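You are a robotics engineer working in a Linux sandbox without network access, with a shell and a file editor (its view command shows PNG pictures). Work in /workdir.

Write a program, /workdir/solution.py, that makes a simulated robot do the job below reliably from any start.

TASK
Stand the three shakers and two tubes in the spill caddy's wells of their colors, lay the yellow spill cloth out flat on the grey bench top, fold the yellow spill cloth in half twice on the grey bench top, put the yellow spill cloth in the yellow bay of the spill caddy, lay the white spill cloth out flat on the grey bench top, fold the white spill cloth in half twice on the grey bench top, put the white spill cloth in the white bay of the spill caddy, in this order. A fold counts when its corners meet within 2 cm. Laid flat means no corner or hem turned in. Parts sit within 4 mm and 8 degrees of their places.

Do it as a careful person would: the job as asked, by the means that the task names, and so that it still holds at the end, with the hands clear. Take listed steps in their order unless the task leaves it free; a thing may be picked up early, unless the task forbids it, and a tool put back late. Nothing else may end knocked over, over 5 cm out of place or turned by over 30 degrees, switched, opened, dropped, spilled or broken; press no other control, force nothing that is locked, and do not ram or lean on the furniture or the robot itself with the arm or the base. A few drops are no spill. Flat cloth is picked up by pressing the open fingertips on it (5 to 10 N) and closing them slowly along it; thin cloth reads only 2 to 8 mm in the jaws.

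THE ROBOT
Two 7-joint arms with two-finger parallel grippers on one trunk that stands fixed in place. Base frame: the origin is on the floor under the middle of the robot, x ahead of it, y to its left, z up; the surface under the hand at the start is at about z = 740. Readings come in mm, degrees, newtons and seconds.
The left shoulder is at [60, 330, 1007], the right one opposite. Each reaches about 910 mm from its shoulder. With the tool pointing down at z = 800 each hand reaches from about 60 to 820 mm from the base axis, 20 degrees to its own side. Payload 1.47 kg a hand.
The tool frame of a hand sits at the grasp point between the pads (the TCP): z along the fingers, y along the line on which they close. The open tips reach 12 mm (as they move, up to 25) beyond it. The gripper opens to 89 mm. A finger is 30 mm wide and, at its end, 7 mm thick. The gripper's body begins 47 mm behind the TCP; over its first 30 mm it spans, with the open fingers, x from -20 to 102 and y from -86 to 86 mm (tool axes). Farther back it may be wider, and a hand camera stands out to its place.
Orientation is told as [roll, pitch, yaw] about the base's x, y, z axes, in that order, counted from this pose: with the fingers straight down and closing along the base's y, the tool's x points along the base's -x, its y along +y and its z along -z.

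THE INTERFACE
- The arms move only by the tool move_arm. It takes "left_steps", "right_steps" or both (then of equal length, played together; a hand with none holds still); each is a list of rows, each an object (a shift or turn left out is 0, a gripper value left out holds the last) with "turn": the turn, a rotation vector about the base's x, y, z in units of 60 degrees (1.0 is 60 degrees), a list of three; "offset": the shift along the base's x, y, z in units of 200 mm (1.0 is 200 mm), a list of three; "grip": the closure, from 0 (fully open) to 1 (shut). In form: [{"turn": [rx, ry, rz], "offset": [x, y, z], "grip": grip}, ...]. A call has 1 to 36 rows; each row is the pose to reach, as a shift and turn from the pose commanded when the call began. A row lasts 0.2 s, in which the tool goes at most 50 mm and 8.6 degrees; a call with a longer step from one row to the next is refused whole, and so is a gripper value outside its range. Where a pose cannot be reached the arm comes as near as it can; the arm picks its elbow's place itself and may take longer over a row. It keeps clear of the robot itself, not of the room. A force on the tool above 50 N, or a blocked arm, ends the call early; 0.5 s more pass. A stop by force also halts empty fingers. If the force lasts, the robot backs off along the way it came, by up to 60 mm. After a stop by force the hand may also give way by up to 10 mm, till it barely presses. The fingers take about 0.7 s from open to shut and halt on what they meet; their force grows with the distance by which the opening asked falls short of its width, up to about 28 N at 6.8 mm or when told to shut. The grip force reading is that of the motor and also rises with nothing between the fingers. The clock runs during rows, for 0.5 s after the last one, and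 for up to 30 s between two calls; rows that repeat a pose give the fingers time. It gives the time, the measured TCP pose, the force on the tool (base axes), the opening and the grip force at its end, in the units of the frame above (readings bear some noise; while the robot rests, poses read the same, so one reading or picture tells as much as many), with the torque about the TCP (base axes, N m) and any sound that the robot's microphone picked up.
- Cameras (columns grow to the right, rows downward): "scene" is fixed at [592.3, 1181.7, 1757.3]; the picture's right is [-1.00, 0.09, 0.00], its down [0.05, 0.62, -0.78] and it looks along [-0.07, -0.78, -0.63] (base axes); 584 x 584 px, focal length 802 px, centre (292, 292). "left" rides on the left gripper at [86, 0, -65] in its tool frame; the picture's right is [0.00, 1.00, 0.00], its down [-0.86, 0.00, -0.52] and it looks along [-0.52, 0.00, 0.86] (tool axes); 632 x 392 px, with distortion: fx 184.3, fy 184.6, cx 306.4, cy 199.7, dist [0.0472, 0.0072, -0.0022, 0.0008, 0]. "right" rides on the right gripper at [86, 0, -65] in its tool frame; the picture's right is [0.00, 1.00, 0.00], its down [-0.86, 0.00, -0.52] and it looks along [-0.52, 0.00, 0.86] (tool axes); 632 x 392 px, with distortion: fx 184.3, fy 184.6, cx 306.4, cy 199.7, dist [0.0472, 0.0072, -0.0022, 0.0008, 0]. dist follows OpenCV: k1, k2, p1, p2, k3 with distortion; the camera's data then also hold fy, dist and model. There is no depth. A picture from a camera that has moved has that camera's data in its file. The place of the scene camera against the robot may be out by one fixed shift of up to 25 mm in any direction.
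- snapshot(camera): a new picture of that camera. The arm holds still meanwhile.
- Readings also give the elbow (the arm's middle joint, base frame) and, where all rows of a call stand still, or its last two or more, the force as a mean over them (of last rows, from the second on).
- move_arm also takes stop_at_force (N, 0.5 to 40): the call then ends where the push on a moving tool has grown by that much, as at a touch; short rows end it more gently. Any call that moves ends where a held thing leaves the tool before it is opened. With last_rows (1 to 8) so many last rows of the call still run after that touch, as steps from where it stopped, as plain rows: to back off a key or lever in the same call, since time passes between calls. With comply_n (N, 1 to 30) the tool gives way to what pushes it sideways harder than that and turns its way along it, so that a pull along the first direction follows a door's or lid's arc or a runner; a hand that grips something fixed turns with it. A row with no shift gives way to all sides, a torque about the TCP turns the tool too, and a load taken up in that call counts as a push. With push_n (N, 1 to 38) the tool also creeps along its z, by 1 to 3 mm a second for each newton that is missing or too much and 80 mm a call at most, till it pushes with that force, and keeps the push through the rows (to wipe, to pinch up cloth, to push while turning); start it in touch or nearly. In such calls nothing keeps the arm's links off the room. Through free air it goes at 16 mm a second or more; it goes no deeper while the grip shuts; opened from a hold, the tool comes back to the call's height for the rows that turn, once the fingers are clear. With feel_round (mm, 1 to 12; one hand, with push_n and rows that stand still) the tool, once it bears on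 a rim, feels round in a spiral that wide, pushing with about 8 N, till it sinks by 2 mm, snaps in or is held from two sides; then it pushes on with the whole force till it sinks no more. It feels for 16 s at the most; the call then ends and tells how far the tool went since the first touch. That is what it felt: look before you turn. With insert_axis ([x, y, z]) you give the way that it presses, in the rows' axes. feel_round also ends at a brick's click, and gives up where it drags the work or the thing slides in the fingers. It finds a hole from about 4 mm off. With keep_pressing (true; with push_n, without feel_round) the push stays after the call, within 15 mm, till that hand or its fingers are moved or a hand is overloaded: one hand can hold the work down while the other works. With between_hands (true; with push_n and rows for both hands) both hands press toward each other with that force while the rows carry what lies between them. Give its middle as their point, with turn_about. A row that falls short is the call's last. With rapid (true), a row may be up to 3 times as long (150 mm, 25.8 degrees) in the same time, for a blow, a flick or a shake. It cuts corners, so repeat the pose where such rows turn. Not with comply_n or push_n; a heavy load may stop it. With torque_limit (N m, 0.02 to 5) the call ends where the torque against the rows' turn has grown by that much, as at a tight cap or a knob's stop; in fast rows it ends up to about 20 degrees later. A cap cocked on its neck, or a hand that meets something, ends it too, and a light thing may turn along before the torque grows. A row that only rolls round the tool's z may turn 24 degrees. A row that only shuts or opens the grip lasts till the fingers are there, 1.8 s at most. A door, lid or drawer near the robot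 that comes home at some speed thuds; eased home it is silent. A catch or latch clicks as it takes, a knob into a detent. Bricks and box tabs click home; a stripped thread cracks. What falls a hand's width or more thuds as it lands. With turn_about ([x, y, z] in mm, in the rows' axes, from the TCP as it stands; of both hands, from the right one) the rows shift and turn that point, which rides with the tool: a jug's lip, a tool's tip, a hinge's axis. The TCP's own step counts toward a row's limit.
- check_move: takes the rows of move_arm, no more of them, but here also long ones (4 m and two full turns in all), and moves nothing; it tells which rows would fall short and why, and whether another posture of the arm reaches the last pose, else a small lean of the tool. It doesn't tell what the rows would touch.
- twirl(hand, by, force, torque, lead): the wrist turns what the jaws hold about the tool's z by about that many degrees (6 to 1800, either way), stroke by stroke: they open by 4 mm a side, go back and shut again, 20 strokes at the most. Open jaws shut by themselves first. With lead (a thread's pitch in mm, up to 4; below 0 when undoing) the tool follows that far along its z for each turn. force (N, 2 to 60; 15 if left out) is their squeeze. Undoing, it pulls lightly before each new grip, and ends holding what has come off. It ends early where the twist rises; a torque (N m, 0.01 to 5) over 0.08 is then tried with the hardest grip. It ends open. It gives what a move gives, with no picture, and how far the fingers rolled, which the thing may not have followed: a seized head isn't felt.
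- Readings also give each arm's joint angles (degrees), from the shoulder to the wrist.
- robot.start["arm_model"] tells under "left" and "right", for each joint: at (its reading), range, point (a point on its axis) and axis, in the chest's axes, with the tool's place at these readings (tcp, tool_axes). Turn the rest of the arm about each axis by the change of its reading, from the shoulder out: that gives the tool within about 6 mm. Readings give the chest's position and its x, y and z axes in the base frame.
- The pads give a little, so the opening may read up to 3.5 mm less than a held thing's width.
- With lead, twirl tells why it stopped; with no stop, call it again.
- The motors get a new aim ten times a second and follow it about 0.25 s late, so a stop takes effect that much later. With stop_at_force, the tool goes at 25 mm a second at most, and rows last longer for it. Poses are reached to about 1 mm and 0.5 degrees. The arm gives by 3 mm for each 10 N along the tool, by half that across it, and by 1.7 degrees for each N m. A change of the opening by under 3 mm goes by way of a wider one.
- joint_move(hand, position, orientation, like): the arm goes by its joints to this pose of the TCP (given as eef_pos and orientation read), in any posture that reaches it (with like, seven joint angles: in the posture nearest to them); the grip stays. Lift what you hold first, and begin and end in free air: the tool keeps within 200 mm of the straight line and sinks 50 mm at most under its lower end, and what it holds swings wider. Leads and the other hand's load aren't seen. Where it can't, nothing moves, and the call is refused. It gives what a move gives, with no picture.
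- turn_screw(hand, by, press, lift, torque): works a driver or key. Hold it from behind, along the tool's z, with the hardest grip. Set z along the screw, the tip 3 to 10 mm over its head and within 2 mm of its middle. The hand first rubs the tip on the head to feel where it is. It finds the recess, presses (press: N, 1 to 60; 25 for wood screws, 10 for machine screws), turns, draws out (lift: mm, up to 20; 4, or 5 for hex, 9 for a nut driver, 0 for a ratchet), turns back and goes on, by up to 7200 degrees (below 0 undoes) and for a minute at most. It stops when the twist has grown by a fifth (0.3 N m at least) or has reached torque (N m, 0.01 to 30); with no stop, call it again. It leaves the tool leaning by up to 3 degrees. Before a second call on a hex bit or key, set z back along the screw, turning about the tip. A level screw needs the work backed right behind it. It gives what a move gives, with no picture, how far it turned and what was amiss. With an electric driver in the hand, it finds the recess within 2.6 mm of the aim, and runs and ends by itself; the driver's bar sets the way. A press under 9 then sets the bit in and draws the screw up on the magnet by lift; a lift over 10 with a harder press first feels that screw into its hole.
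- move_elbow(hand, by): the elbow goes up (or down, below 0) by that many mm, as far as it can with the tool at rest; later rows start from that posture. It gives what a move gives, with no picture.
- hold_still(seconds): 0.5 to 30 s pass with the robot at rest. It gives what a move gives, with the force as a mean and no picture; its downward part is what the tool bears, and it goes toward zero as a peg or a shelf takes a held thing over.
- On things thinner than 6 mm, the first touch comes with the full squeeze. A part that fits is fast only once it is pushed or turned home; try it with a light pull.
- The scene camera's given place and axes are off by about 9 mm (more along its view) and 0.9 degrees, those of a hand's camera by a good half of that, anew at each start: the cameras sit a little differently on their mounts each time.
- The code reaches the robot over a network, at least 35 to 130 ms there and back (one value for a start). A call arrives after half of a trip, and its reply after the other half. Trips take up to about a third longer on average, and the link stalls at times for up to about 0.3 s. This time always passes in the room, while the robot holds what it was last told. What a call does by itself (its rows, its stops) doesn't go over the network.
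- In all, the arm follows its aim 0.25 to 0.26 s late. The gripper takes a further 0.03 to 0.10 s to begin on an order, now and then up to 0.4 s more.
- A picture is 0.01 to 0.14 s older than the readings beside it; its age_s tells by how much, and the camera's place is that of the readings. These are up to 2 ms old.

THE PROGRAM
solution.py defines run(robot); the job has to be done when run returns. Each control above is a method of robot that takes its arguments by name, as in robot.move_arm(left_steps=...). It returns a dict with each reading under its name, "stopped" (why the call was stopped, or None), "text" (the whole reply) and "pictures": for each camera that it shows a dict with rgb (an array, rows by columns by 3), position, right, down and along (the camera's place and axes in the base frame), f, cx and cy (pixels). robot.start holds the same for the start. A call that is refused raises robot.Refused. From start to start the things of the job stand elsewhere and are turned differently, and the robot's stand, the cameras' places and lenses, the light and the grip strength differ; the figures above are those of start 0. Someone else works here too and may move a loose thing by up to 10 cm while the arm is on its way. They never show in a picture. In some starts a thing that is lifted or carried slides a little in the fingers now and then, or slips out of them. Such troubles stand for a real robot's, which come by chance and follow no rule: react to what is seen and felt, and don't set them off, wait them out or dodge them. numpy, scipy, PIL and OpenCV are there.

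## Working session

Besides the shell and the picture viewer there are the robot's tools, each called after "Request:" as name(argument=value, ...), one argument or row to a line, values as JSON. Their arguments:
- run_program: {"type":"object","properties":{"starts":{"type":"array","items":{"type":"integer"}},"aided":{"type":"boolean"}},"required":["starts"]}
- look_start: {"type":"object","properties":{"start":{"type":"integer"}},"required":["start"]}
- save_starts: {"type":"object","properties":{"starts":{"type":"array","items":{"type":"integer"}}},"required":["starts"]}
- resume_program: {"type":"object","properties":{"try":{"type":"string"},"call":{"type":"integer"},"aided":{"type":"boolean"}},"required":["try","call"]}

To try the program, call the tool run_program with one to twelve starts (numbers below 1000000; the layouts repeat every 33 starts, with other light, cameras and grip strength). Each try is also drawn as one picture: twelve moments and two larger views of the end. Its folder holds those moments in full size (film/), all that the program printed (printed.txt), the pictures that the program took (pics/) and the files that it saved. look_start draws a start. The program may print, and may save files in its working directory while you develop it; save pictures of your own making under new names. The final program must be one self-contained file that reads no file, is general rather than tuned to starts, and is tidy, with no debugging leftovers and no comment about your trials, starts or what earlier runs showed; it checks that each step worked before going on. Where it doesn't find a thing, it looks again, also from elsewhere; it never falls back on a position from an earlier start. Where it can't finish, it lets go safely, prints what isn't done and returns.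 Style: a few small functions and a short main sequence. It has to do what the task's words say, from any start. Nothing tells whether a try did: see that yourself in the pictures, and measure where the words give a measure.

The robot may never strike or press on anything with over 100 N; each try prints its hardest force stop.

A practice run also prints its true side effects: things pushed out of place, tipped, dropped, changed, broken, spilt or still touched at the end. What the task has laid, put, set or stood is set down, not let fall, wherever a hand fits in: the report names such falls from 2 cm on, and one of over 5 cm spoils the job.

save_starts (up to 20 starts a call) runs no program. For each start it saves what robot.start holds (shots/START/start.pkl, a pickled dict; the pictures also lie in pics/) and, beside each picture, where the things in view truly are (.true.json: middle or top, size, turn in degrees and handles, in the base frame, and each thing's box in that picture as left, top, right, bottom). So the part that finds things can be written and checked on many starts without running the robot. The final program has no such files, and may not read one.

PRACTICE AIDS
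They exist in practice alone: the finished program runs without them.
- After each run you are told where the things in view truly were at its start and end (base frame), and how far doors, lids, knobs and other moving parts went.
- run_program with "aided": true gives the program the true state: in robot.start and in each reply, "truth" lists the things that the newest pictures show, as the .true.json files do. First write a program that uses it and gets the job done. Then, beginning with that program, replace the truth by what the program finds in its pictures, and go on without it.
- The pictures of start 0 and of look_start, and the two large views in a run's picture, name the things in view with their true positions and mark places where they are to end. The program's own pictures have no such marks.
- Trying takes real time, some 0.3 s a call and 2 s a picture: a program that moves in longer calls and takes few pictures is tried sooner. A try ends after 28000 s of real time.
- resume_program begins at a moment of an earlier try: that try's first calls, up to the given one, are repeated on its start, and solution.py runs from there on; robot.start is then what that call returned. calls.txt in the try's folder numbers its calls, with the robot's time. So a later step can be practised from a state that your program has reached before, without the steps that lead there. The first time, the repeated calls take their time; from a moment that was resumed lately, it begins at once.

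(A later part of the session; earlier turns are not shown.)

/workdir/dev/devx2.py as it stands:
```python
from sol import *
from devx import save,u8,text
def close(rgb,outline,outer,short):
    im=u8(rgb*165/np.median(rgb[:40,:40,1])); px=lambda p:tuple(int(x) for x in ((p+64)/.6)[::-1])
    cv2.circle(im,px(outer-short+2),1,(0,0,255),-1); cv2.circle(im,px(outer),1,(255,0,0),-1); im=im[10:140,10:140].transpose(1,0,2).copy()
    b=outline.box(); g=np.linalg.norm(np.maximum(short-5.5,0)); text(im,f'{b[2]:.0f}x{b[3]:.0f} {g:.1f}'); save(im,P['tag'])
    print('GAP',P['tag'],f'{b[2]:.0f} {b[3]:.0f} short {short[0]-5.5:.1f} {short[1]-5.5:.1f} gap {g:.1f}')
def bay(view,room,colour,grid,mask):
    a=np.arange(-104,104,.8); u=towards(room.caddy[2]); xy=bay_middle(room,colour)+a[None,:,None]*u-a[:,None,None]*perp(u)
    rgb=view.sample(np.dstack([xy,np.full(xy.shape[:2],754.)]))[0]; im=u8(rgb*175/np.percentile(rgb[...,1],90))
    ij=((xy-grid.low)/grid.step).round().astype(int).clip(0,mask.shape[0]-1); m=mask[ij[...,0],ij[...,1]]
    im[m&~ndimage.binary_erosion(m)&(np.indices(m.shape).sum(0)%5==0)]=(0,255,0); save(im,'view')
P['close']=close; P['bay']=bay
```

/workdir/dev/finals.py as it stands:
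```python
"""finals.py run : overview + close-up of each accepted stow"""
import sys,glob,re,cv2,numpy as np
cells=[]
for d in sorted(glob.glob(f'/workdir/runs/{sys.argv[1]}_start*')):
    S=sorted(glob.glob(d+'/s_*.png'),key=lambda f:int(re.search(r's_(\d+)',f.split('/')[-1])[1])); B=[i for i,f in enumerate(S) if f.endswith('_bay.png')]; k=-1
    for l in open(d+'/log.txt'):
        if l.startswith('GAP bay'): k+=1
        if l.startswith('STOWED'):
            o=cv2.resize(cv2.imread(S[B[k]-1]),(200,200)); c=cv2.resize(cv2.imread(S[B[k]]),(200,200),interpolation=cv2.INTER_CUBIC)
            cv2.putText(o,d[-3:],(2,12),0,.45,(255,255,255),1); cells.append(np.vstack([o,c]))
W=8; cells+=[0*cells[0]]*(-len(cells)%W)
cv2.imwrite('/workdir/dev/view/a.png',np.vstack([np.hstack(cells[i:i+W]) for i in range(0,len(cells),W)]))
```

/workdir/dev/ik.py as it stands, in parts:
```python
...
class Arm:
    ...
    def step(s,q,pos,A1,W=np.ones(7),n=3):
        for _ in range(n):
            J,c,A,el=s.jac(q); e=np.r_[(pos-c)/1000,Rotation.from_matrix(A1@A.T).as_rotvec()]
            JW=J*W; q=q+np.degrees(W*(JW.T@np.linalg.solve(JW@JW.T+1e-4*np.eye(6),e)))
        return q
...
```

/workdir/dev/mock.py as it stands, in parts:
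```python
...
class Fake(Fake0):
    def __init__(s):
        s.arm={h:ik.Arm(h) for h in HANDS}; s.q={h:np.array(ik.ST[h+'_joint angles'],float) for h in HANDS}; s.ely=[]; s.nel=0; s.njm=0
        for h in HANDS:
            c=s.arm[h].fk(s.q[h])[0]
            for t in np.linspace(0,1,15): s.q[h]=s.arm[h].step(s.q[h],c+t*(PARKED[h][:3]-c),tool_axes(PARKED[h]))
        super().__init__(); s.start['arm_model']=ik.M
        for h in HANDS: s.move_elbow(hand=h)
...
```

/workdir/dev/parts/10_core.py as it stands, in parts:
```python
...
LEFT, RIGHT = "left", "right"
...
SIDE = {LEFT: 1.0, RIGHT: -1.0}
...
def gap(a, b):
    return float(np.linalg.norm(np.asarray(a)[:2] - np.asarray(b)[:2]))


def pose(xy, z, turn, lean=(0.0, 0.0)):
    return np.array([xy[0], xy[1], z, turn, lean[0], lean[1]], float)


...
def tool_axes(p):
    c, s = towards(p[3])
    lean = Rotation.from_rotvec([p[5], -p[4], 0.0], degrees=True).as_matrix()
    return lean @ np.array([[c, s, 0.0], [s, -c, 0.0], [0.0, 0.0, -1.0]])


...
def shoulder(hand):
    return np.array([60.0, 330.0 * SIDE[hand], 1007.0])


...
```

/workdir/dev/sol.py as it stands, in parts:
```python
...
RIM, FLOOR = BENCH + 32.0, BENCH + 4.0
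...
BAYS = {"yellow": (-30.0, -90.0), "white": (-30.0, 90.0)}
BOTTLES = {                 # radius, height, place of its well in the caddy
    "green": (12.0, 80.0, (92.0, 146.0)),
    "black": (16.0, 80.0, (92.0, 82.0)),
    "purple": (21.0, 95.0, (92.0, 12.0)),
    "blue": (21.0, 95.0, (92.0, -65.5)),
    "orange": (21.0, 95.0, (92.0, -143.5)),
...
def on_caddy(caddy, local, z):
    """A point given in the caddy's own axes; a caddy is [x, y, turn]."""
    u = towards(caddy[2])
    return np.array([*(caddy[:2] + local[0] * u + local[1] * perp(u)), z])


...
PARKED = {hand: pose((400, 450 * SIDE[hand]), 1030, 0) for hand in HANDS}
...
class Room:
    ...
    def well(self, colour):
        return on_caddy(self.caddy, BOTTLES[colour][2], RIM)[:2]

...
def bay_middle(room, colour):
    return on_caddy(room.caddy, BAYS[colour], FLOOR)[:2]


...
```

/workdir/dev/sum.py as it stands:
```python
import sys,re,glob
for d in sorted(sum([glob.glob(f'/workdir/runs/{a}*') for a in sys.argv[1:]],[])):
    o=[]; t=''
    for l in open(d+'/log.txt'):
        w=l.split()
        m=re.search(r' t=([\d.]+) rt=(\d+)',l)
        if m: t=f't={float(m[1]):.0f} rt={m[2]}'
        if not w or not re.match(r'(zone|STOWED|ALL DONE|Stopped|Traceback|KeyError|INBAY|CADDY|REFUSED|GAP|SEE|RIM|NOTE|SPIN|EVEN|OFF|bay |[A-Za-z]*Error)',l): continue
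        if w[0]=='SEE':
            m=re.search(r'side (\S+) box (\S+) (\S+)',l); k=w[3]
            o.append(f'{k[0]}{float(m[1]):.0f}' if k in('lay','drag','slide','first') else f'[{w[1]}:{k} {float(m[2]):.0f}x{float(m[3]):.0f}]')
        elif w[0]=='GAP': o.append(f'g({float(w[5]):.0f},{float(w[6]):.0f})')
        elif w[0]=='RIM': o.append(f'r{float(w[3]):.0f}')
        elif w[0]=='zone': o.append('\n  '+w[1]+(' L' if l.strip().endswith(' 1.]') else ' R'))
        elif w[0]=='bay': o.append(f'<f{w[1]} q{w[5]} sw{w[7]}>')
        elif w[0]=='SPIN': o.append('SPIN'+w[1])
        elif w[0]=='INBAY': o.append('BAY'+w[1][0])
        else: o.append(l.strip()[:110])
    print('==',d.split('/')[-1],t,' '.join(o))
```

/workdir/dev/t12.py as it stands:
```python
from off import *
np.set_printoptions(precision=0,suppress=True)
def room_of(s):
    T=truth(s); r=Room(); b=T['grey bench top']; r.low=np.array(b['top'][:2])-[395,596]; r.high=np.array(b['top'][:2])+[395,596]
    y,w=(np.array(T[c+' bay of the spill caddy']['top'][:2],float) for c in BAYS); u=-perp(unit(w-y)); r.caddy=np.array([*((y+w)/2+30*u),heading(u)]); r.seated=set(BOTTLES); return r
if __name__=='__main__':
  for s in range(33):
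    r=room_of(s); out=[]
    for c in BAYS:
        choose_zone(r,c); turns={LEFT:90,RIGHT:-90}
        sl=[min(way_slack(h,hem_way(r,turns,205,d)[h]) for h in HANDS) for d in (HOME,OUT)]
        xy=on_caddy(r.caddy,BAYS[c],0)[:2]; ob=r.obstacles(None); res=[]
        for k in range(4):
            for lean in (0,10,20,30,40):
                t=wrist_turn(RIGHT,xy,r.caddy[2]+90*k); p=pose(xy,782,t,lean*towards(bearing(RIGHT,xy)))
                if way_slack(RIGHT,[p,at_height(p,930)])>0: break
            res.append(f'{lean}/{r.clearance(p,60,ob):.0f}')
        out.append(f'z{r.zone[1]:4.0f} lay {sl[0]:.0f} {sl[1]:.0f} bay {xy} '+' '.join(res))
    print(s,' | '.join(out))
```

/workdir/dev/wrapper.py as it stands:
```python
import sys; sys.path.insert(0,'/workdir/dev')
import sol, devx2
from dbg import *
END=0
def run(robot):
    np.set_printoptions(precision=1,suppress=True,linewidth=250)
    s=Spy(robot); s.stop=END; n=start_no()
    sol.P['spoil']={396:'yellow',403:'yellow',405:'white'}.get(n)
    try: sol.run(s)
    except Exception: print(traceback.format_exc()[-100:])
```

```bash
cd /workdir/dev && python3 - <<'E'
from off import *
from t12 import room_of
for s in range(33):
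    r=room_of(s); sh=shoulder(RIGHT)
    print(s, round(r.low[1]), 'calib',round(gap(on_caddy(r.caddy,(50,0),RIM),sh)),'mid',round(gap(on_caddy(r.caddy,(-30,0),RIM),sh)),'bays',[round(gap(bay_middle(r,c),sh)) for c in BAYS],'wells',[round(gap(r.well(c),sh)) for c in BOTTLES])
E
python3 - <<'E'
p='/workdir/dev/mock.py'; s=open(p).read()
s=s.replace("for t in np.linspace(0,1,15): s.q[h]=s.arm[h].step(s.q[h],c+t*(PARKED[h][:3]-c),tool_axes(PARKED[h]))","for t in np.linspace(0,1,25): s.q[h]=s.arm[h].step(s.q[h],c+t*(PARKED[h][:3]-c),tool_axes(pose((0,0),0,(1-t)*(-180*SIDE[h] if h==LEFT else 180))))")
open(p,'w').write(s)
E
python3 t23.py 22 28 13 2>&1 | cut -c1-330
```

```text
0 -694 calib 362 mid 394 bays [475, 319] wells [210, 271, 339, 415, 492]
1 -894 calib 477 mid 481 bays [570, 392] wells [335, 398, 468, 545, 622]
2 -694 calib 484 mid 428 bays [364, 500] wells [618, 571, 523, 476, 438]
3 -794 calib 518 mid 447 bays [410, 497] wells [628, 593, 561, 534, 517]
4 -744 calib 580 mid 608 bays [527, 691] wells [712, 649, 581, 505, 430]
5 -694 calib 535 mid 521 bays [610, 431] wells [411, 470, 535, 609, 684]
6 -894 calib 527 mid 448 bays [462, 450] wells [580, 571, 569, 577, 595]
7 -744 calib 448 mid 468 bays [554, 384] wells [298, 362, 431, 509, 587]
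8 -694 calib 482 mid 460 bays [549, 372] wells [371, 426, 488, 558, 631]
9 -794 calib 438 mid 371 bays [325, 430] wells [558, 518, 480, 448, 427]
10 -794 calib 565 mid 544 bays [456, 633] wells [716, 656, 591, 520, 451]
11 -694 calib 487 mid 520 bays [600, 443] wells [335, 396, 463, 538, 614]
12 -844 calib 452 mid 522 bays [568, 489] wells [356, 377, 410, 456, 510]
13 -694 calib 391 mid 424 bays [504, 349] wells [239, 300, 367, 443, 519]
14 -794 calib 423 mid 439 bays [353, 525] wells [567, 503, 433, 355, 277]
15 -694 calib 310 mid 385 bays [423, 364] wells [241, 245, 267, 309, 364]
16 -844 calib 508 mid 431 bays [464, 415] wells [537, 538, 547, 567, 597]
17 -744 calib 503 mid 583 bays [584, 596] wells [497, 476, 463, 460, 471]
18 -744 calib 495 mid 490 bays [580, 400] wells [362, 424, 491, 567, 644]
19 -644 calib 484 mid 560 bays [593, 540] wells [413, 421, 440, 473, 515]
20 -894 calib 558 mid 613 bays [678, 556] wells [425, 469, 521, 584, 650]
21 -744 calib 492 mid 568 bays [546, 602] wells [528, 491, 458, 432, 418]
22 -594 calib 397 mid 424 bays [507, 344] wells [246, 308, 378, 454, 532]
23 -744 calib 584 mid 598 bays [686, 512] wells [435, 499, 569, 646, 724]
24 -794 calib 358 mid 423 bays [477, 384] wells [250, 277, 318, 374, 437]
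25 -744 calib 443 mid 503 bays [564, 453] wells [319, 357, 406, 466, 531]
26 -644 calib 577 mid 546 bays [631, 462] wells [478, 529, 587, 655, 725]
27 -794 calib 573 mid 509 bays [571, 457] wells [545, 569, 602, 646, 696]
28 -694 calib 587 mid 579 bays [669, 489] wells [454, 516, 584, 659, 736]
29 -694 calib 394 mid 316 bays [347, 308] wells [436, 430, 434, 451, 480]
30 -794 calib 410 mid 426 bays [513, 341] wells [261, 325, 395, 472, 550]
31 -794 calib 396 mid 432 bays [511, 360] wells [245, 304, 370, 445, 521]
32 -844 calib 452 mid 397 bays [332, 470] wells [587, 539, 491, 445, 407]
22 y 94  0 [] el 12 jm 0 wall -594 margin 175 (-419, [400.0, -450.0, 1030.0], [30.0, -31.0, -39.0, 128.0, -20.0, 78.0, -1.0], 0)
22 w 95  0 [] el 11 jm 0 wall -594 margin 175 (-419, [400.0, -450.0, 1030.0], [30.0, -31.0, -39.0, 128.0, -20.0, 78.0, -1.0], 0)
28 y 94  6 [('right', array([ 775., -281.,  827.,   52.,   -2.,   11.]), -5)] el 11 jm 0 wall -694 margin 263 (-431, [400.0, -450.0, 1030.0], [-20.0, 96.0, -0.0, -83.0, 2.0, 168.0, -18.0], 0)
28 w 96  0 [] el 10 jm 0 wall -694 margin 321 (-373, [400.0, -450.0, 1030.0], [13.0, -26.0, -26.0, 129.0, -12.0, 75.0, -8.0], 0)
13 y 104  0 [] el 14 jm 0 wall -694 margin 270 (-424, [400.0, -450.0, 1030.0], [31.0, -32.0, -40.0, 128.0, -21.0, 78.0, -0.0], 0)
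13 w 104  0 [] el 13 jm 0 wall -694 margin 270 (-424, [400.0, -450.0, 1030.0], [31.0, -32.0, -40.0, 128.0, -21.0, 78.0, -0.0], 0)
```

```bash
cd /workdir && cp -r dev/parts dev/parts_029 && cp dev/final.py dev/final_029.py && sed -i "s/sol.P\['spoil'\]=.*/sol.P['spoil']=None/" dev/wrapper.py && cp dev/wrapper.py solution.py && sed -i "s/^END=.*/END=$(( $(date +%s) + 4500 ))/" solution.py && cat solution.py
```

```text
import sys; sys.path.insert(0,'/workdir/dev')
import sol, devx2
from dbg import *
END=1797986688
def run(robot):
    np.set_printoptions(precision=1,suppress=True,linewidth=250)
    s=Spy(robot); s.stop=END; n=start_no()
    sol.P['spoil']=None
    try: sol.run(s)
    except Exception: print(traceback.format_exc()[-100:])
```

Request:
run_program(
  starts=[451,484,517,448,481,455,442,429,458,444,453,460],
)

```text
start 451: the program ran to its end; ended at 952 s after 464 calls; force stops 0; side effects: none; picture: runs/029_start451/film.png
truly, at the start (base frame, mm): spill caddy middle [471.0, -298.0, 756.0], turned 115.0 degrees; orange acid neutralizer shaker middle [764.0, 166.0, 787.0], turned -16.0 degrees; blue base neutralizer shaker middle [534.0, -33.0, 787.0], turned 85.0 degrees; purple absorbent shaker middle [599.0, 54.0, 787.0], turned 46.0 degrees; black waste bag tube middle [513.0, 88.0, 780.0], turned 124.0 degrees; green test strip tube middle [527.0, 187.0, 780.0], turned 151.0 degrees; yellow spill cloth middle [726.0, 447.0, 759.0]; grey bench top top [599.0, 2.0, 740.0], turned -90.0 degrees; yellow bay of the spill caddy top [565.0, -287.0, 744.0], turned 115.0 degrees; white spill cloth middle [576.0, 538.0, 758.0]; white bay of the spill caddy top [402.0, -363.0, 744.0], turned 115.0 degrees
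truly, at the end (base frame, mm): spill caddy middle [470.0, -299.0, 756.0], turned 115.0 degrees; orange acid neutralizer shaker middle [561.0, -154.0, 791.0], turned -61.0 degrees; blue base neutralizer shaker middle [490.0, -188.0, 791.0], turned 73.0 degrees; purple absorbent shaker middle [420.0, -221.0, 791.0], turned 27.0 degrees; black waste bag tube middle [356.0, -251.0, 784.0], turned 22.0 degrees; green test strip tube middle [299.0, -278.0, 784.0], turned -21.0 degrees; yellow spill cloth middle [568.0, -299.0, 757.0]; grey bench top top [599.0, 2.0, 740.0], turned -90.0 degrees; yellow bay of the spill caddy top [564.0, -287.0, 744.0], turned 115.0 degrees; white spill cloth middle [414.0, -372.0, 756.0]; white bay of the spill caddy top [401.0, -364.0, 744.0], turned 115.0 degrees; folded teal scrub top middle [429.0, 788.0, 769.0], turned -89.0 degrees; folded teal scrub top middle [436.0, 791.0, 749.0], turned -91.0 degrees

start 484: the program ran to its end; ended at 2559 s after 1125 calls; force stops 0; side effects: none; picture: runs/029_start484/film.png
truly, at the start (base frame, mm): spill caddy middle [471.0, -298.0, 756.0], turned 115.0 degrees; orange acid neutralizer shaker middle [764.0, 166.0, 787.0], turned -16.0 degrees; blue base neutralizer shaker middle [534.0, -33.0, 787.0], turned 85.0 degrees; purple absorbent shaker middle [599.0, 54.0, 787.0], turned 46.0 degrees; black waste bag tube middle [513.0, 88.0, 780.0], turned 124.0 degrees; green test strip tube middle [527.0, 187.0, 780.0], turned 151.0 degrees; yellow spill cloth middle [726.0, 447.0, 759.0]; grey bench top top [599.0, 2.0, 740.0], turned -90.0 degrees; yellow bay of the spill caddy top [565.0, -287.0, 744.0], turned 115.0 degrees; white spill cloth middle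 [576.0, 538.0, 758.0]; white bay of the spill caddy top [402.0, -363.0, 744.0], turned 115.0 degrees
truly, at the end (base frame, mm): spill caddy middle [470.0, -298.0, 756.0], turned 115.0 degrees; orange acid neutralizer shaker middle [561.0, -154.0, 791.0], turned -62.0 degrees; blue base neutralizer shaker middle [490.0, -187.0, 791.0], turned 71.0 degrees; purple absorbent shaker middle [420.0, -220.0, 791.0], turned 27.0 degrees; black waste bag tube middle [356.0, -249.0, 784.0], turned 21.0 degrees; green test strip tube middle [299.0, -276.0, 784.0], turned -20.0 degrees; yellow spill cloth middle [565.0, -289.0, 759.0]; grey bench top top [599.0, 2.0, 740.0], turned -90.0 degrees; yellow bay of the spill caddy top [565.0, -287.0, 744.0], turned 115.0 degrees; white spill cloth middle [398.0, -373.0, 756.0]; white bay of the spill caddy top [402.0, -363.0, 744.0], turned 115.0 degrees; folded teal scrub top middle [429.0, 788.0, 769.0], turned -89.0 degrees; folded teal scrub top middle [436.0, 791.0, 749.0], turned -91.0 degrees

start 517: the program ran to its end; ended at 1081 s after 511 calls; force stops 0; side effects: none; picture: runs/029_start517/film.png
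truly, at the start (base frame, mm): spill caddy middle [471.0, -298.0, 756.0], turned 115.0 degrees; orange acid neutralizer shaker middle [764.0, 166.0, 787.0], turned -16.0 degrees; blue base neutralizer shaker middle [534.0, -33.0, 787.0], turned 85.0 degrees; purple absorbent shaker middle [599.0, 54.0, 787.0], turned 46.0 degrees; black waste bag tube middle [513.0, 88.0, 780.0], turned 124.0 degrees; green test strip tube middle [527.0, 187.0, 780.0], turned 151.0 degrees; yellow spill cloth middle [726.0, 447.0, 759.0]; grey bench top top [599.0, 2.0, 740.0], turned -90.0 degrees; yellow bay of the spill caddy top [565.0, -287.0, 744.0], turned 115.0 degrees; white spill cloth middle [576.0, 538.0, 758.0]; white bay of the spill caddy top [402.0, -363.0, 744.0], turned 115.0 degrees
truly, at the end (base frame, mm): spill caddy middle [470.0, -298.0, 756.0], turned 115.0 degrees; orange acid neutralizer shaker middle [561.0, -154.0, 791.0], turned -61.0 degrees; blue base neutralizer shaker middle [490.0, -187.0, 791.0], turned 71.0 degrees; purple absorbent shaker middle [420.0, -220.0, 791.0], turned 27.0 degrees; black waste bag tube middle [356.0, -250.0, 784.0], turned 21.0 degrees; green test strip tube middle [300.0, -277.0, 784.0], turned -21.0 degrees; yellow spill cloth middle [560.0, -294.0, 756.0]; grey bench top top [599.0, 2.0, 740.0], turned -90.0 degrees; yellow bay of the spill caddy top [565.0, -287.0, 744.0], turned 115.0 degrees; white spill cloth middle [412.0, -365.0, 757.0]; white bay of the spill caddy top [402.0, -364.0, 744.0], turned 115.0 degrees; folded teal scrub top middle [429.0, 788.0, 769.0], turned -89.0 degrees; folded teal scrub top middle [436.0, 791.0, 749.0], turned -91.0 degrees

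start 448: the program ran to its end; ended at 878 s after 406 calls; force stops 0; side effects: none; picture: runs/029_start448/film.png
truly, at the start (base frame, mm): spill caddy middle [591.0, -349.0, 756.0], turned 160.0 degrees; orange acid neutralizer shaker middle [628.0, 328.0, 787.0], turned 106.0 degrees; blue base neutralizer shaker middle [465.0, -33.0, 787.0], turned -139.0 degrees; purple absorbent shaker middle [809.0, 6.0, 787.0], turned 94.0 degrees; black waste bag tube middle [708.0, -66.0, 780.0], turned 49.0 degrees; green test strip tube middle [621.0, 179.0, 780.0], turned 78.0 degrees; yellow spill cloth middle [776.0, 397.0, 759.0]; grey bench top top [649.0, -48.0, 740.0], turned -90.0 degrees; yellow bay of the spill caddy top [650.0, -275.0, 744.0], turned 160.0 degrees; white spill cloth middle [576.0, 477.0, 758.0]; white bay of the spill caddy top [588.0, -444.0, 744.0], turned 160.0 degrees
truly, at the end (base frame, mm): spill caddy middle [590.0, -349.0, 756.0], turned 160.0 degrees; orange acid neutralizer shaker middle [553.0, -184.0, 791.0], turned 83.0 degrees; blue base neutralizer shaker middle [525.0, -256.0, 791.0], turned -166.0 degrees; purple absorbent shaker middle [500.0, -330.0, 791.0], turned 144.0 degrees; black waste bag tube middle [475.0, -395.0, 784.0], turned 18.0 degrees; green test strip tube middle [453.0, -456.0, 784.0], turned 63.0 degrees; yellow spill cloth middle [648.0, -263.0, 756.0]; grey bench top top [649.0, -48.0, 740.0], turned -90.0 degrees; yellow bay of the spill caddy top [649.0, -275.0, 744.0], turned 160.0 degrees; white spill cloth middle [596.0, -439.0, 756.0]; white bay of the spill caddy top [587.0, -444.0, 744.0], turned 160.0 degrees; folded teal scrub top middle [479.0, 738.0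, 769.0], turned -89.0 degrees; folded teal scrub top middle [486.0, 741.0, 749.0], turned -91.0 degrees

start 481: the program ran to its end; ended at 2721 s after 1178 calls; force stops 0; side effects: none; picture: runs/029_start481/film.png
truly, at the start (base frame, mm): spill caddy middle [591.0, -349.0, 756.0], turned 160.0 degrees; orange acid neutralizer shaker middle [628.0, 329.0, 787.0], turned 107.0 degrees; blue base neutralizer shaker middle [465.0, -33.0, 787.0], turned -139.0 degrees; purple absorbent shaker middle [809.0, 6.0, 787.0], turned 94.0 degrees; black waste bag tube middle [708.0, -66.0, 780.0], turned 49.0 degrees; green test strip tube middle [621.0, 179.0, 780.0], turned 78.0 degrees; yellow spill cloth middle [775.0, 397.0, 759.0]; grey bench top top [649.0, -48.0, 740.0], turned -90.0 degrees; yellow bay of the spill caddy top [650.0, -275.0, 744.0], turned 160.0 degrees; white spill cloth middle [576.0, 478.0, 758.0]; white bay of the spill caddy top [588.0, -444.0, 744.0], turned 160.0 degrees
truly, at the end (base frame, mm): spill caddy middle [590.0, -349.0, 756.0], turned 160.0 degrees; orange acid neutralizer shaker middle [553.0, -183.0, 791.0], turned 82.0 degrees; blue base neutralizer shaker middle [526.0, -256.0, 791.0], turned -162.0 degrees; purple absorbent shaker middle [500.0, -329.0, 791.0], turned 142.0 degrees; black waste bag tube middle [475.0, -395.0, 784.0], turned 63.0 degrees; green test strip tube middle [453.0, -455.0, 784.0], turned 19.0 degrees; yellow spill cloth middle [648.0, -266.0, 757.0]; grey bench top top [649.0, -48.0, 740.0], turned -90.0 degrees; yellow bay of the spill caddy top [650.0, -275.0, 744.0], turned 160.0 degrees; white spill cloth middle [598.0, -444.0, 756.0]; white bay of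 the spill caddy top [588.0, -444.0, 744.0], turned 160.0 degrees; folded teal scrub top middle [478.0, 738.0, 769.0], turned -89.0 degrees; folded teal scrub top middle [485.0, 741.0, 749.0], turned -91.0 degrees

start 455: the program ran to its end; ended at 1729 s after 734 calls; force stops 0; side effects: none; picture: runs/029_start455/film.png
truly, at the start (base frame, mm): spill caddy middle [616.0, -309.0, 756.0], turned 70.0 degrees; orange acid neutralizer shaker middle [434.0, -10.0, 787.0], turned 60.0 degrees; blue base neutralizer shaker middle [634.0, 67.0, 787.0], turned -103.0 degrees; purple absorbent shaker middle [607.0, 259.0, 787.0], turned 178.0 degrees; black waste bag tube middle [727.0, 152.0, 780.0], turned 31.0 degrees; green test strip tube middle [705.0, 86.0, 780.0], turned 55.0 degrees; yellow spill cloth middle [775.0, 397.0, 759.0]; grey bench top top [649.0, -48.0, 740.0], turned -90.0 degrees; yellow bay of the spill caddy top [690.0, -368.0, 744.0], turned 70.0 degrees; white spill cloth middle [559.0, 485.0, 759.0]; white bay of the spill caddy top [522.0, -306.0, 744.0], turned 70.0 degrees; folded teal scrub top middle [478.0, 738.0, 769.0], turned -89.0 degrees; folded teal scrub top middle [485.0, 741.0, 749.0], turned -91.0 degrees
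truly, at the end (base frame, mm): spill caddy middle [616.0, -309.0, 756.0], turned 70.0 degrees; orange acid neutralizer shaker middle [782.0, -273.0, 791.0], turned 24.0 degrees; blue base neutralizer shaker middle [709.0, -246.0, 791.0], turned -129.0 degrees; purple absorbent shaker middle [636.0, -219.0, 791.0], turned 128.0 degrees; black waste bag tube middle [571.0, -194.0, 784.0], turned -13.0 degrees; green test strip tube middle [510.0, -172.0, 784.0], turned 27.0 degrees; yellow spill cloth middle [697.0, -371.0, 757.0]; grey bench top top [649.0, -48.0, 740.0], turned -90.0 degrees; white spill cloth middle [515.0, -309.0, 756.0]; white bay of the spill caddy top [521.0, -306.0, 744.0], turned 70.0 degrees; folded teal scrub top middle [478.0, 738.0, 769.0], turned -89.0 degrees; folded teal scrub top middle [485.0, 741.0, 749.0], turned -91.0 degrees

start 442: the program ran to its end; ended at 1230 s after 581 calls; force stops 0; side effects: none; picture: runs/029_start442/film.png
truly, at the start (base frame, mm): spill caddy middle [470.0, -356.0, 756.0], turned 113.0 degrees; orange acid neutralizer shaker middle [502.0, 86.0, 787.0], turned -63.0 degrees; blue base neutralizer shaker middle [815.0, -34.0, 787.0], turned -26.0 degrees; purple absorbent shaker middle [529.0, -29.0, 787.0], turned -75.0 degrees; black waste bag tube middle [722.0, -66.0, 780.0], turned -99.0 degrees; green test strip tube middle [446.0, -139.0, 780.0], turned -15.0 degrees; yellow spill cloth middle [726.0, 347.0, 759.0]; grey bench top top [599.0, -98.0, 740.0], turned -90.0 degrees; yellow bay of the spill caddy top [564.0, -349.0, 744.0], turned 113.0 degrees; white spill cloth middle [527.0, 409.0, 758.0]; white bay of the spill caddy top [398.0, -418.0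, 744.0], turned 113.0 degrees
truly, at the end (base frame, mm): spill caddy middle [468.0, -355.0, 756.0], turned 113.0 degrees; orange acid neutralizer shaker middle [565.0, -215.0, 791.0], turned -93.0 degrees; blue base neutralizer shaker middle [494.0, -245.0, 791.0], turned -37.0 degrees; purple absorbent shaker middle [421.0, -275.0, 791.0], turned -109.0 degrees; black waste bag tube middle [357.0, -301.0, 784.0], turned -56.0 degrees; green test strip tube middle [299.0, -327.0, 784.0], turned 5.0 degrees; yellow spill cloth middle [557.0, -359.0, 756.0]; grey bench top top [599.0, -98.0, 740.0], turned -90.0 degrees; yellow bay of the spill caddy top [563.0, -348.0, 744.0], turned 113.0 degrees; white spill cloth middle [406.0, -428.0, 757.0]; white bay of the spill caddy top [397.0, -417.0, 744.0], turned 113.0 degrees; folded teal scrub top middle [429.0, 688.0, 769.0], turned -89.0 degrees; folded teal scrub top middle [436.0, 691.0, 749.0], turned -91.0 degrees

start 429: the program ran to its end; ended at 1857 s after 835 calls; force stops 0; side effects: none; picture: runs/029_start429/film.png
truly, at the start (base frame, mm): spill caddy middle [436.0, -390.0, 756.0], turned 107.0 degrees; orange acid neutralizer shaker middle [503.0, -135.0, 787.0], turned -74.0 degrees; blue base neutralizer shaker middle [532.0, -62.0, 787.0], turned 178.0 degrees; purple absorbent shaker middle [808.0, 47.0, 787.0], turned 160.0 degrees; black waste bag tube middle [732.0, 16.0, 780.0], turned -96.0 degrees; green test strip tube middle [744.0, 136.0, 780.0], turned 138.0 degrees; yellow spill cloth middle [726.0, 347.0, 759.0]; grey bench top top [599.0, -98.0, 740.0], turned -90.0 degrees; yellow bay of the spill caddy top [531.0, -392.0, 744.0], turned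 107.0 degrees; white spill cloth middle [512.0, 419.0, 760.0]; white bay of the spill caddy top [358.0, -444.0, 744.0], turned 107.0 degrees
truly, at the end (base frame, mm): spill caddy middle [436.0, -390.0, 756.0], turned 107.0 degrees; orange acid neutralizer shaker middle [546.0, -260.0, 791.0], turned -104.0 degrees; blue base neutralizer shaker middle [472.0, -283.0, 791.0], turned 154.0 degrees; purple absorbent shaker middle [397.0, -305.0, 791.0], turned 167.0 degrees; black waste bag tube middle [331.0, -326.0, 784.0], turned -32.0 degrees; green test strip tube middle [269.0, -345.0, 784.0], turned -155.0 degrees; yellow spill cloth middle [525.0, -399.0, 757.0]; grey bench top top [599.0, -98.0, 740.0], turned -90.0 degrees; yellow bay of the spill caddy top [531.0, -393.0, 744.0], turned 107.0 degrees; white spill cloth middle [354.0, -450.0, 757.0]; white bay of the spill caddy top [359.0, -445.0, 744.0], turned 107.0 degrees; folded teal scrub top middle [429.0, 688.0, 769.0], turned -89.0 degrees; folded teal scrub top middle [436.0, 691.0, 749.0], turned -91.0 degrees

start 458: the program ran to its end; ended at 1282 s after 570 calls; force stops 0; side effects: none; picture: runs/029_start458/film.png
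truly, at the start (base frame, mm): spill caddy middle [405.0, -348.0, 756.0], turned 9.0 degrees; orange acid neutralizer shaker middle [628.0, 8.0, 787.0], turned -58.0 degrees; blue base neutralizer shaker middle [608.0, -88.0, 787.0], turned -43.0 degrees; purple absorbent shaker middle [749.0, -105.0, 787.0], turned 142.0 degrees; black waste bag tube middle [396.0, -66.0, 780.0], turned -146.0 degrees; green test strip tube middle [512.0, -64.0, 780.0], turned -110.0 degrees; yellow spill cloth middle [726.0, 347.0, 759.0]; grey bench top top [599.0, -98.0, 740.0], turned -90.0 degrees; yellow bay of the spill caddy top [389.0, -442.0, 744.0], turned 9.0 degrees; white spill cloth middle [576.0, 438.0, 758.0]; white bay of the spill caddy top [361.0, -264.0, 744.0], turned 9.0 degrees; folded teal scrub top middle [429.0, 688.0, 769.0], turned -89.0 degrees; folded teal scrub top middle [436.0, 691.0, 749.0], turned -91.0 degrees
truly, at the end (base frame, mm): spill caddy middle [403.0, -349.0, 756.0], turned 9.0 degrees; orange acid neutralizer shaker middle [516.0, -477.0, 791.0], turned -136.0 degrees; blue base neutralizer shaker middle [504.0, -399.0, 791.0], turned -91.0 degrees; purple absorbent shaker middle [492.0, -321.0, 791.0], turned 65.0 degrees; black waste bag tube middle [481.0, -254.0, 784.0], turned -174.0 degrees; green test strip tube middle [471.0, -190.0, 784.0], turned 179.0 degrees; yellow spill cloth middle [381.0, -450.0, 757.0]; grey bench top top [599.0, -98.0, 740.0], turned -90.0 degrees; yellow bay of the spill caddy top [388.0, -442.0, 744.0], turned 9.0 degrees; white spill cloth middle [351.0, -258.0, 756.0]; white bay of the spill caddy top [360.0, -265.0, 744.0], turned 9.0 degrees; folded teal scrub top middle [429.0, 688.0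, 769.0], turned -89.0 degrees; folded teal scrub top middle [436.0, 691.0, 749.0], turned -91.0 degrees

start 444: the program ran to its end; ended at 1512 s after 676 calls; force stops 0; side effects: none; picture: runs/029_start444/film.png
truly, at the start (base frame, mm): spill caddy middle [416.0, -347.0, 756.0], turned 156.0 degrees; orange acid neutralizer shaker middle [724.0, -44.0, 787.0], turned -87.0 degrees; blue base neutralizer shaker middle [428.0, -68.0, 787.0], turned 108.0 degrees; purple absorbent shaker middle [564.0, 50.0, 787.0], turned -85.0 degrees; black waste bag tube middle [527.0, 171.0, 780.0], turned 138.0 degrees; green test strip tube middle [726.0, -132.0, 780.0], turned 29.0 degrees; yellow spill cloth middle [726.0, 347.0, 759.0]; grey bench top top [599.0, -98.0, 740.0], turned -90.0 degrees; yellow bay of the spill caddy top [480.0, -277.0, 744.0], turned 156.0 degrees; white spill cloth middle [576.0, 438.0, 758.0]; white bay of the spill caddy top [407.0, -441.0, 744.0], turned 156.0 degrees; folded teal scrub top middle [429.0, 688.0, 769.0], turned -89.0 degrees; folded teal scrub top middle [436.0, 691.0, 749.0], turned -91.0 degrees
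truly, at the end (base frame, mm): spill caddy middle [417.0, -344.0, 756.0], turned 156.0 degrees; orange acid neutralizer shaker middle [392.0, -175.0, 791.0], turned -85.0 degrees; blue base neutralizer shaker middle [360.0, -247.0, 791.0], turned 88.0 degrees; purple absorbent shaker middle [328.0, -318.0, 791.0], turned -74.0 degrees; black waste bag tube middle [300.0, -382.0, 784.0], turned 122.0 degrees; green test strip tube middle [274.0, -440.0, 784.0], turned 105.0 degrees; yellow spill cloth middle [481.0, -265.0, 756.0]; grey bench top top [599.0, -98.0, 740.0], turned -90.0 degrees; yellow bay of the spill caddy top [481.0, -274.0, 744.0], turned 156.0 degrees; white spill cloth middle [411.0, -431.0, 756.0]; white bay of the spill caddy top [408.0, -439.0, 744.0], turned 156.0 degrees; folded teal scrub top middle [429.0, 688.0, 769.0], turned -89.0 degrees; folded teal scrub top middle [436.0, 691.0, 749.0], turned -91.0 degrees

start 453: the program ran to its end; ended at 886 s after 408 calls; force stops 0; side effects: none; picture: runs/029_start453/film.png
truly, at the start (base frame, mm): spill caddy middle [458.0, -340.0, 756.0], turned 144.0 degrees; orange acid neutralizer shaker middle [727.0, 54.0, 787.0], turned -84.0 degrees; blue base neutralizer shaker middle [569.0, 50.0, 787.0], turned 62.0 degrees; purple absorbent shaker middle [445.0, 6.0, 787.0], turned -19.0 degrees; black waste bag tube middle [578.0, 199.0, 780.0], turned -171.0 degrees; green test strip tube middle [599.0, -45.0, 780.0], turned 86.0 degrees; yellow spill cloth middle [725.0, 247.0, 759.0]; grey bench top top [599.0, -198.0, 740.0], turned -90.0 degrees; yellow bay of the spill caddy top [535.0, -284.0, 744.0], turned 144.0 degrees; white spill cloth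 middle [576.0, 338.0, 758.0]; white bay of the spill caddy top [430.0, -431.0, 744.0], turned 144.0 degrees; folded teal scrub top middle [428.0, 588.0, 769.0], turned -89.0 degrees
truly, at the end (base frame, mm): spill caddy middle [458.0, -340.0, 756.0], turned 144.0 degrees; orange acid neutralizer shaker middle [466.0, -169.0, 791.0], turned 148.0 degrees; blue base neutralizer shaker middle [421.0, -233.0, 791.0], turned 56.0 degrees; purple absorbent shaker middle [375.0, -297.0, 791.0], turned -55.0 degrees; black waste bag tube middle [335.0, -353.0, 784.0], turned 49.0 degrees; green test strip tube middle [298.0, -405.0, 784.0], turned 100.0 degrees; yellow spill cloth middle [537.0, -271.0, 756.0]; grey bench top top [599.0, -198.0, 740.0], turned -90.0 degrees; yellow bay of the spill caddy top [535.0, -284.0, 744.0], turned 144.0 degrees; white spill cloth middle [415.0, -434.0, 756.0]; white bay of the spill caddy top [430.0, -431.0, 744.0], turned 144.0 degrees; folded teal scrub top middle [428.0, 588.0, 769.0], turned -89.0 degrees; folded teal scrub top middle [435.0, 591.0, 749.0], turned -91.0 degrees

start 460: the program ran to its end; ended at 958 s after 456 calls; force stops 0; side effects: none; picture: runs/029_start460/film.png
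truly, at the start (base frame, mm): spill caddy middle [475.0, -371.0, 756.0], turned 113.0 degrees; orange acid neutralizer shaker middle [499.0, 83.0, 787.0], turned 36.0 degrees; blue base neutralizer shaker middle [733.0, -83.0, 787.0], turned -102.0 degrees; purple absorbent shaker middle [607.0, 28.0, 787.0], turned 69.0 degrees; black waste bag tube middle [533.0, -27.0, 780.0], turned 26.0 degrees; green test strip tube middle [651.0, -84.0, 780.0], turned 156.0 degrees; yellow spill cloth middle [725.0, 247.0, 759.0]; grey bench top top [599.0, -198.0, 740.0], turned -90.0 degrees; yellow bay of the spill caddy top [570.0, -363.0, 744.0], turned 113.0 degrees; white spill cloth middle [576.0, 338.0, 758.0]; white bay of the spill caddy top [404.0, -434.0, 744.0], turned 113.0 degrees; folded teal scrub top middle [428.0, 588.0, 769.0], turned -89.0 degrees; folded teal scrub top middle [435.0, 591.0, 749.0], turned -91.0 degrees
truly, at the end (base frame, mm): spill caddy middle [474.0, -371.0, 756.0], turned 113.0 degrees; orange acid neutralizer shaker middle [569.0, -229.0, 791.0], turned 19.0 degrees; blue base neutralizer shaker middle [497.0, -261.0, 791.0], turned -113.0 degrees; purple absorbent shaker middle [426.0, -291.0, 791.0], turned 42.0 degrees; black waste bag tube middle [361.0, -319.0, 784.0], turned 130.0 degrees; green test strip tube middle [304.0, -345.0, 784.0], turned 130.0 degrees; yellow spill cloth middle [566.0, -373.0, 756.0]; grey bench top top [599.0, -198.0, 740.0], turned -90.0 degrees; yellow bay of the spill caddy top [568.0, -363.0, 744.0], turned 113.0 degrees; white spill cloth middle [414.0, -441.0, 756.0]; white bay of the spill caddy top [403.0, -434.0, 744.0], turned 113.0 degrees; folded teal scrub top middle [428.0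, 588.0, 769.0], turned -89.0 degrees; folded teal scrub top middle [435.0, 591.0, 749.0], turned -91.0 degrees
```

```bash
cd /workdir && cp dev/final_029.py solution.py && python3 dev/sum.py 029 2>&1 | cut -c1-260; for d in runs/029_start*; do echo $d blocked $(grep -c -E "leant on|was blocked|touch" $d/log.txt) elbowcalls $(grep -c move_elbow $d/log.txt) $(grep -h "^bench" $d/log.txt | cut -c1-30) minY $(grep -o -E "R[0-9]+ \[.*E\[[-0-9, ]*\]" $d/log.txt | sed -E 's/.*E\[([-0-9]*), ([-0-9]*),.*/\2/' | sort -n | head -1) $(grep -c "ALL DONE" $d/log.txt); done; grep -h TEXT runs/029_start*/log.txt | sed -E 's/[0-9.]+/N/g' | cut -c1-150 | sort | uniq -c | sort -rn | head -30; python3 dev/finals.py 029
```

```text
== 029_start429 t=1857 rt=2347 
  yellow R f153 s170 l164 l210 l239 l235 l242 l241 [8:fold1 252x128] g(-1,-0) g(-1,5) r8 [9:fold2 133x128] g(11,6) SPIN100 [10:spin 132x128] g(18,5) OFF -4 EVEN swing 100 r11 [11:even 135x134] g(14,4) OFF 10 r12 <f90 q-135 sw-5> BAYT g(16,0) 
  yellow R f167 d151 l217 l241 [16:fold1 258x131] g(-3,-1) g(-3,10) r10 [17:fold2 136x129] g(16,5) EVEN swing -0 r10 [18:even 138x133] g(12,-1) OFF -0 SPIN60 [19:spin 138x134] g(15,-0) OFF -3 r9 <f90 q135 sw48> BAYT g(15,4) STOWED yellow 
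  white R f156 s159 d176 l226 l242 l241 [26:fold1 259x130] g(-2,-0) g(-2,12) r9 [27:fold2 135x128] g(12,9) EVEN swing -0 r10 [28:even 136x129] g(16,10) OFF -3 EVEN swing -0 r11 [29:even 133x132] g(19,7) OFF -1 EVEN swing 0 r10 [30:even 163x139] 
  white R f135 d135 d152 l123 d150 d160 l183 l243 [39:fold1 252x128] g(-1,-1) g(-1,5) r13 [40:fold2 132x127] g(9,8) SPIN100 [41:spin 132x128] g(14,7) OFF -4 r10 <f90 q135 sw12> BAYT g(11,-1) STOWED white BAYT g(15,4) BAYT g(10,-2) ALL DONE
== 029_start442 t=1230 rt=1521 
  yellow R f149 s208 l231 l240 l239 l243 [6:fold1 256x129] g(-2,-1) g(-1,4) r9 [7:fold2 135x128] g(10,2) SPIN80 [8:spin 134x129] g(11,3) OFF -2 r11 <f90 q135 sw41> BAYT g(17,7) 
  yellow R f186 l239 l243 [12:fold1 255x129] g(0,-1) g(-2,4) r8 [13:fold2 133x129] g(12,4) SPIN80 [14:spin 132x129] g(14,4) OFF -3 r12 <f90 q135 sw37> BAYT g(15,5) STOWED yellow 
  white R f158 s165 l232 l243 [19:fold1 254x129] g(-1,0) g(-0,4) r16 [20:fold2 131x127] g(16,3) EVEN swing -0 r11 [21:even 132x129] g(14,0) OFF 2 SPIN60 [22:spin 133x127] g(19,4) OFF 1 EVEN swing 50 r12 [23:even 132x130] g(18,-0) OFF -4 EVEN swing 100 r14 [24:
== 029_start444 t=1512 rt=2020 
  yellow R f154 s170 l164 l214 l244 l242 [6:fold1 256x129] g(-2,-1) g(-2,5) r8 [7:fold2 133x129] g(11,4) r11 <f-90 q-45 sw-22> BAYT g(8,-1) STOWED yellow 
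  white R f145 s168 l147 l210 l234 l241 l240 l242 [16:fold1 270x126] [17:fold1 270x126] l177 l191 l192 l181 l205 l244 l243 l244 [26:fold1 259x129] g(-2,-1) g(-3,10) r8 [27:fold2 140x128] g(18,19) EVEN swing 0 r12 [28:even 136x129] g(15,17) OFF -3 EVEN swing -0
== 029_start448 t=878 rt=1124 
  yellow R f149 s220 l242 [3:fold1 255x129] g(-1,-1) g(-3,8) r8 [4:fold2 132x129] g(13,4) r11 <f-90 q-45 sw-25> BAYT g(14,-1) STOWED yellow 
  white R f147 s162 l171 l179 l241 l234 l243 [12:fold1 254x129] g(-2,-1) g(-2,4) r16 [13:fold2 133x127] g(17,5) EVEN swing 100 r11 [14:even 133x130] g(9,-1) OFF 2 SPIN80 [15:spin 133x130] g(11,-0) OFF -3 r10 <f90 q-135 sw76> BAYT g(3,1) STOWED white BAYT g(14,
== 029_start451 t=952 rt=1164 
  yellow R f149 s160 l167 l193 l242 [5:fold1 258x129] g(-3,-1) g(-1,8) r8 [6:fold2 137x129] g(9,7) SPIN120 [7:spin 138x128] g(17,6) OFF -3 EVEN swing 0 r10 [8:even 137x130] g(8,-1) OFF 2 r10 <f90 q135 sw-3> BAYT g(2,2) STOWED yellow 
  white R f135 s168 l242 l243 [13:fold1 252x129] g(-4,-1) g(-0,5) r9 [14:fold2 130x128] g(-6,2) SPIN120 [15:spin 131x127] g(22,4) OFF -2 EVEN swing 50 r12 [16:even 130x127] g(21,1) OFF -0 EVEN swing 0 r11 [17:even 130x130] g(11,-1) OFF 1 r11 <f90 q-135 sw39> B
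== 029_start453 t=886 rt=1105 
  yellow R f152 s226 l242 [3:fold1 254x129] g(-2,-1) g(-2,5) r8 [4:fold2 130x130] g(10,5) r12 <f-90 q-45 sw-31> BAYT g(13,0) STOWED yellow 
  white R f143 s166 l165 l171 l196 l243 l244 [12:fold1 257x130] g(-3,-0) g(-1,6) r14 [13:fold2 132x127] g(18,10) EVEN swing 0 r11 [14:even 130x130] g(13,2) OFF 5 SPIN60 [15:spin 130x128] g(14,6) OFF 0 r12 <f90 q45 sw-13> BAYT g(15,-1) STOWED white BAYT g(13,-1
== 029_start455 t=1729 rt=2071 
  yellow R f150 s160 l167 l197 l242 [5:fold1 259x132] g(-2,-1) g(-1,10) r10 [6:fold2 135x129] g(7,6) SPIN160 [7:spin 136x128] g(11,3) OFF -6 r12 <f90 q-135 sw9> BAYT g(12,7) STOWED yellow 
  white R f142 s180 l235 l240 l233 l211 l243 l240 l243 [17:fold1 272x126] [18:fold1 273x127] l183 l174 l246 l243 [23:fold1 254x129] g(-3,-2) g(-0,6) r16 [24:fold2 130x127] g(36,3) 
  white R f125 d188 l192 l240 l236 l240 l242 l242 [33:fold1 258x132] g(-3,-0) g(-1,14) [34:fold1 259x131] l243 l243 [37:fold1 254x130] g(-3,-0) g(-0,4) r9 [38:fold2 134x128] g(12,3) r9 <f-90 q135 sw70> BAYT g(8,-0) STOWED white BAYT g(12,8) BAYT g(8,-1) ALL DO
== 029_start458 t=1282 rt=1566 
  yellow R f149 s212 l232 l240 l234 l242 [6:fold1 256x128] g(-2,-1) g(-1,8) r9 [7:fold2 134x128] g(13,7) EVEN swing 0 r12 [8:even 134x130] g(8,-0) OFF 5 SPIN60 [9:spin 134x130] g(11,0) OFF -1 r12 <f90 q-135 sw37> BAYT g(8,1) STOWED yellow 
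  white R f133 s165 l157 d165 l199 l241 [16:fold1 256x133] g(-2,-2) g(-1,0) r9 [17:fold2 139x131] g(45,21) 
  white R f130 d162 l170 l154 l165 l243 [24:fold1 260x129] g(-2,-1) g(-2,9) r9 [25:fold2 134x129] g(16,4) EVEN swing -0 r11 [26:even 135x130] g(10,-1) OFF 5 r11 <f-90 q135 sw11> BAYT g(11,-1) STOWED white BAYT g(8,1) BAYT g(10,-1) ALL DONE
== 029_start460 t=958 rt=1225 
  yellow R f150 s178 l187 l239 l240 l243 l243 [7:fold1 259x130] g(-3,-1) g(-2,6) r9 [8:fold2 135x129] g(14,6) EVEN swing -0 r11 [9:even 134x132] g(11,1) OFF -2 SPIN80 [10:spin 132x132] g(14,2) OFF -0 r11 <f90 q135 sw39> BAYT g(13,3) STOWED yellow 
  white R f141 s165 l170 l243 [15:fold1 256x129] g(-4,-2) g(-1,6) r9 [16:fold2 133x127] g(6,2) SPIN100 [17:spin 133x128] g(17,2) OFF -3 EVEN swing 100 r12 [18:even 131x130] g(12,-2) OFF -0 r11 <f90 q-135 sw12> BAYT g(6,-1) STOWED white BAYT g(14,3) BAYT g(6,-2
== 029_start481 t=2721 rt=3286 
  yellow R f149 s168 l164 l166 l189 l241 l240 l239 l240 [9:fold1 271x125] [10:fold1 270x125] l241 l242 [13:fold1 251x129] g(-3,-2) g(-2,-1) r15 [14:fold2 134x130] g(32,-0) EVEN swing 100 r12 [15:even 138x135] g(26,-1) OFF -5 
  yellow R f131 d156 l157 l164 l219 l242 l242 [23:fold1 260x131] g(-4,-1) g(-1,14) [24:fold1 261x132] l174 l183 l202 l242 l242 [30:fold1 258x130] g(-3,1) g(-3,9) r9 [31:fold2 134x132] g(14,23) EVEN swing 0 r12 [32:even 133x130] g(7,17) OFF 0 EVEN swing -0 r15 
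  white R f143 s161 d164 l236 l237 l243 [41:fold1 252x129] g(-4,-0) g(-1,2) r13 [42:fold2 132x128] g(25,5) EVEN swing 100 r12 [43:even 128x128] g(16,4) OFF 0 EVEN swing -0 r13 [44:even 133x130] g(12,2) OFF 3 SPIN80 [45:spin 133x132] g(13,0) OFF -1 r12 <f90 q-1
  white R f135 l136 d165 l181 l223 l243 l241 [53:fold1 260x129] g(-3,0) g(-2,10) r10 [54:fold2 134x128] g(7,5) SPIN-180 [55:spin 135x128] g(12,6) OFF 4 r12 <f90 q-135 sw70> BAYT g(14,9) 
  white R f154 l230 l238 l234 l240 l241 [62:fold1 251x133] g(-2,-0) g(0,4) r8 [63:fold2 132x128] g(10,8) r12 <f-90 q-135 sw-107> BAYT g(14,-0) STOWED white BAYT g(-2,8) BAYT g(14,-0) ALL DONE
== 029_start484 t=2559 rt=3018 
  yellow R f152 s171 l165 l224 l244 [5:fold1 256x128] g(-3,-0) g(-2,6) r14 [6:fold2 135x128] g(20,6) EVEN swing 0 r11 [7:even 135x134] g(17,2) OFF 1 EVEN swing 100 r11 [8:even 141x133] g(11,-1) OFF -6 r11 <f90 q135 sw21> BAYT g(11,1) STOWED yellow 
  white R f142 s167 l152 l217 l239 l242 [15:fold1 249x131] g(-2,0) g(-0,2) r12 [16:fold2 133x132] g(18,6) EVEN swing -0 r9 [17:even 162x133] 
  white R f134 d156 l149 l146 l143 l147 d161 d165 d149 l174 l203 l234 l241 l241 [32:fold1 252x128] g(-2,-2) g(-9,35) [33:fold1 252x128] l241 l243 [36:fold1 252x234] [37:fold1 252x233] l234 l241 l237 l240 l241 l243 [44:fold1 256x128] g(-3,-1) g(0,14) [45:fold1 
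== 029_start517 t=1081 rt=1404 
  yellow R f148 s181 l158 l166 l163 l173 l137 l168 l211 l244 [10:fold1 256x128] g(-3,-1) g(-2,5) r8 [11:fold2 133x130] g(11,2) SPIN80 [12:spin 132x131] g(13,1) OFF -1 r11 <f90 q135 sw40> BAYT g(9,2) STOWED yellow 
  white R f123 s163 l233 l242 [17:fold1 252x130] g(-1,0) g(-1,6) r8 [18:fold2 132x127] g(10,3) SPIN-180 [19:spin 133x128] g(17,2) OFF 1 EVEN swing 0 r12 [20:even 135x130] g(14,-0) OFF 2 r12 <f90 q-135 sw22> BAYT g(8,-1) STOWED white BAYT g(8,1) BAYT g(8,-1) AL
runs/029_start429 blocked 0 elbowcalls 53 bench [ 202. -682.] [998. 506. minY -518 1
runs/029_start442 blocked 0 elbowcalls 28 bench [ 198. -678.] [990. 510. minY -492 1
runs/029_start444 blocked 1 elbowcalls 49 bench [ 198. -682.] [998. 506. minY -492 1
runs/029_start448 blocked 0 elbowcalls 20 bench [ 246. -642.] [1030. 55 minY -469 1
runs/029_start451 blocked 0 elbowcalls 33 bench [ 202. -606.] [998. 598. minY -440 1
runs/029_start453 blocked 0 elbowcalls 29 bench [ 194. -798.] [990. 410. minY -448 1
runs/029_start455 blocked 0 elbowcalls 32 bench [ 250. -630.] [1042. 55 minY -446 1
runs/029_start458 blocked 0 elbowcalls 27 bench [ 202. -682.] [986. 502. minY -479 1
runs/029_start460 blocked 0 elbowcalls 26 bench [ 202. -802.] [1002. 40 minY -525 1
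runs/029_start481 blocked 0 elbowcalls 48 bench [ 254. -626.] [1042. 55 minY -459 1
runs/029_start484 blocked 0 elbowcalls 83 bench [ 194. -598.] [994. 606. minY -452 1
runs/029_start517 blocked 0 elbowcalls 40 bench [ 202. -582.] [978. 586. minY -434 1
    252    TEXT left hand out of reach, approached as far as the arm can: row N
    214    TEXT right hand out of reach, approached as far as the arm can: row N
    212    TEXT stopped in row N (right hand): the force on the tool changed by as much as was asked; the commanded pose now lies on the row's line, as far al
    196    TEXT stopped in row N (left hand): the force on the tool changed by as much as was asked; the commanded pose now lies on the row's line, as far alo
      8    TEXT stopped in row N (right hand): the held thing left the tool; the commanded pose is now the measured one
      7    TEXT stopped in row N (left hand): the held thing left the tool; the commanded pose is now the measured one
      1    TEXT the right tool went since the first touch: [N, N, N]
      1    TEXT right hand out of reach, approached as far as the arm can: row N (row N: the arm would meet the other arm; short by N mm and N degrees)
```

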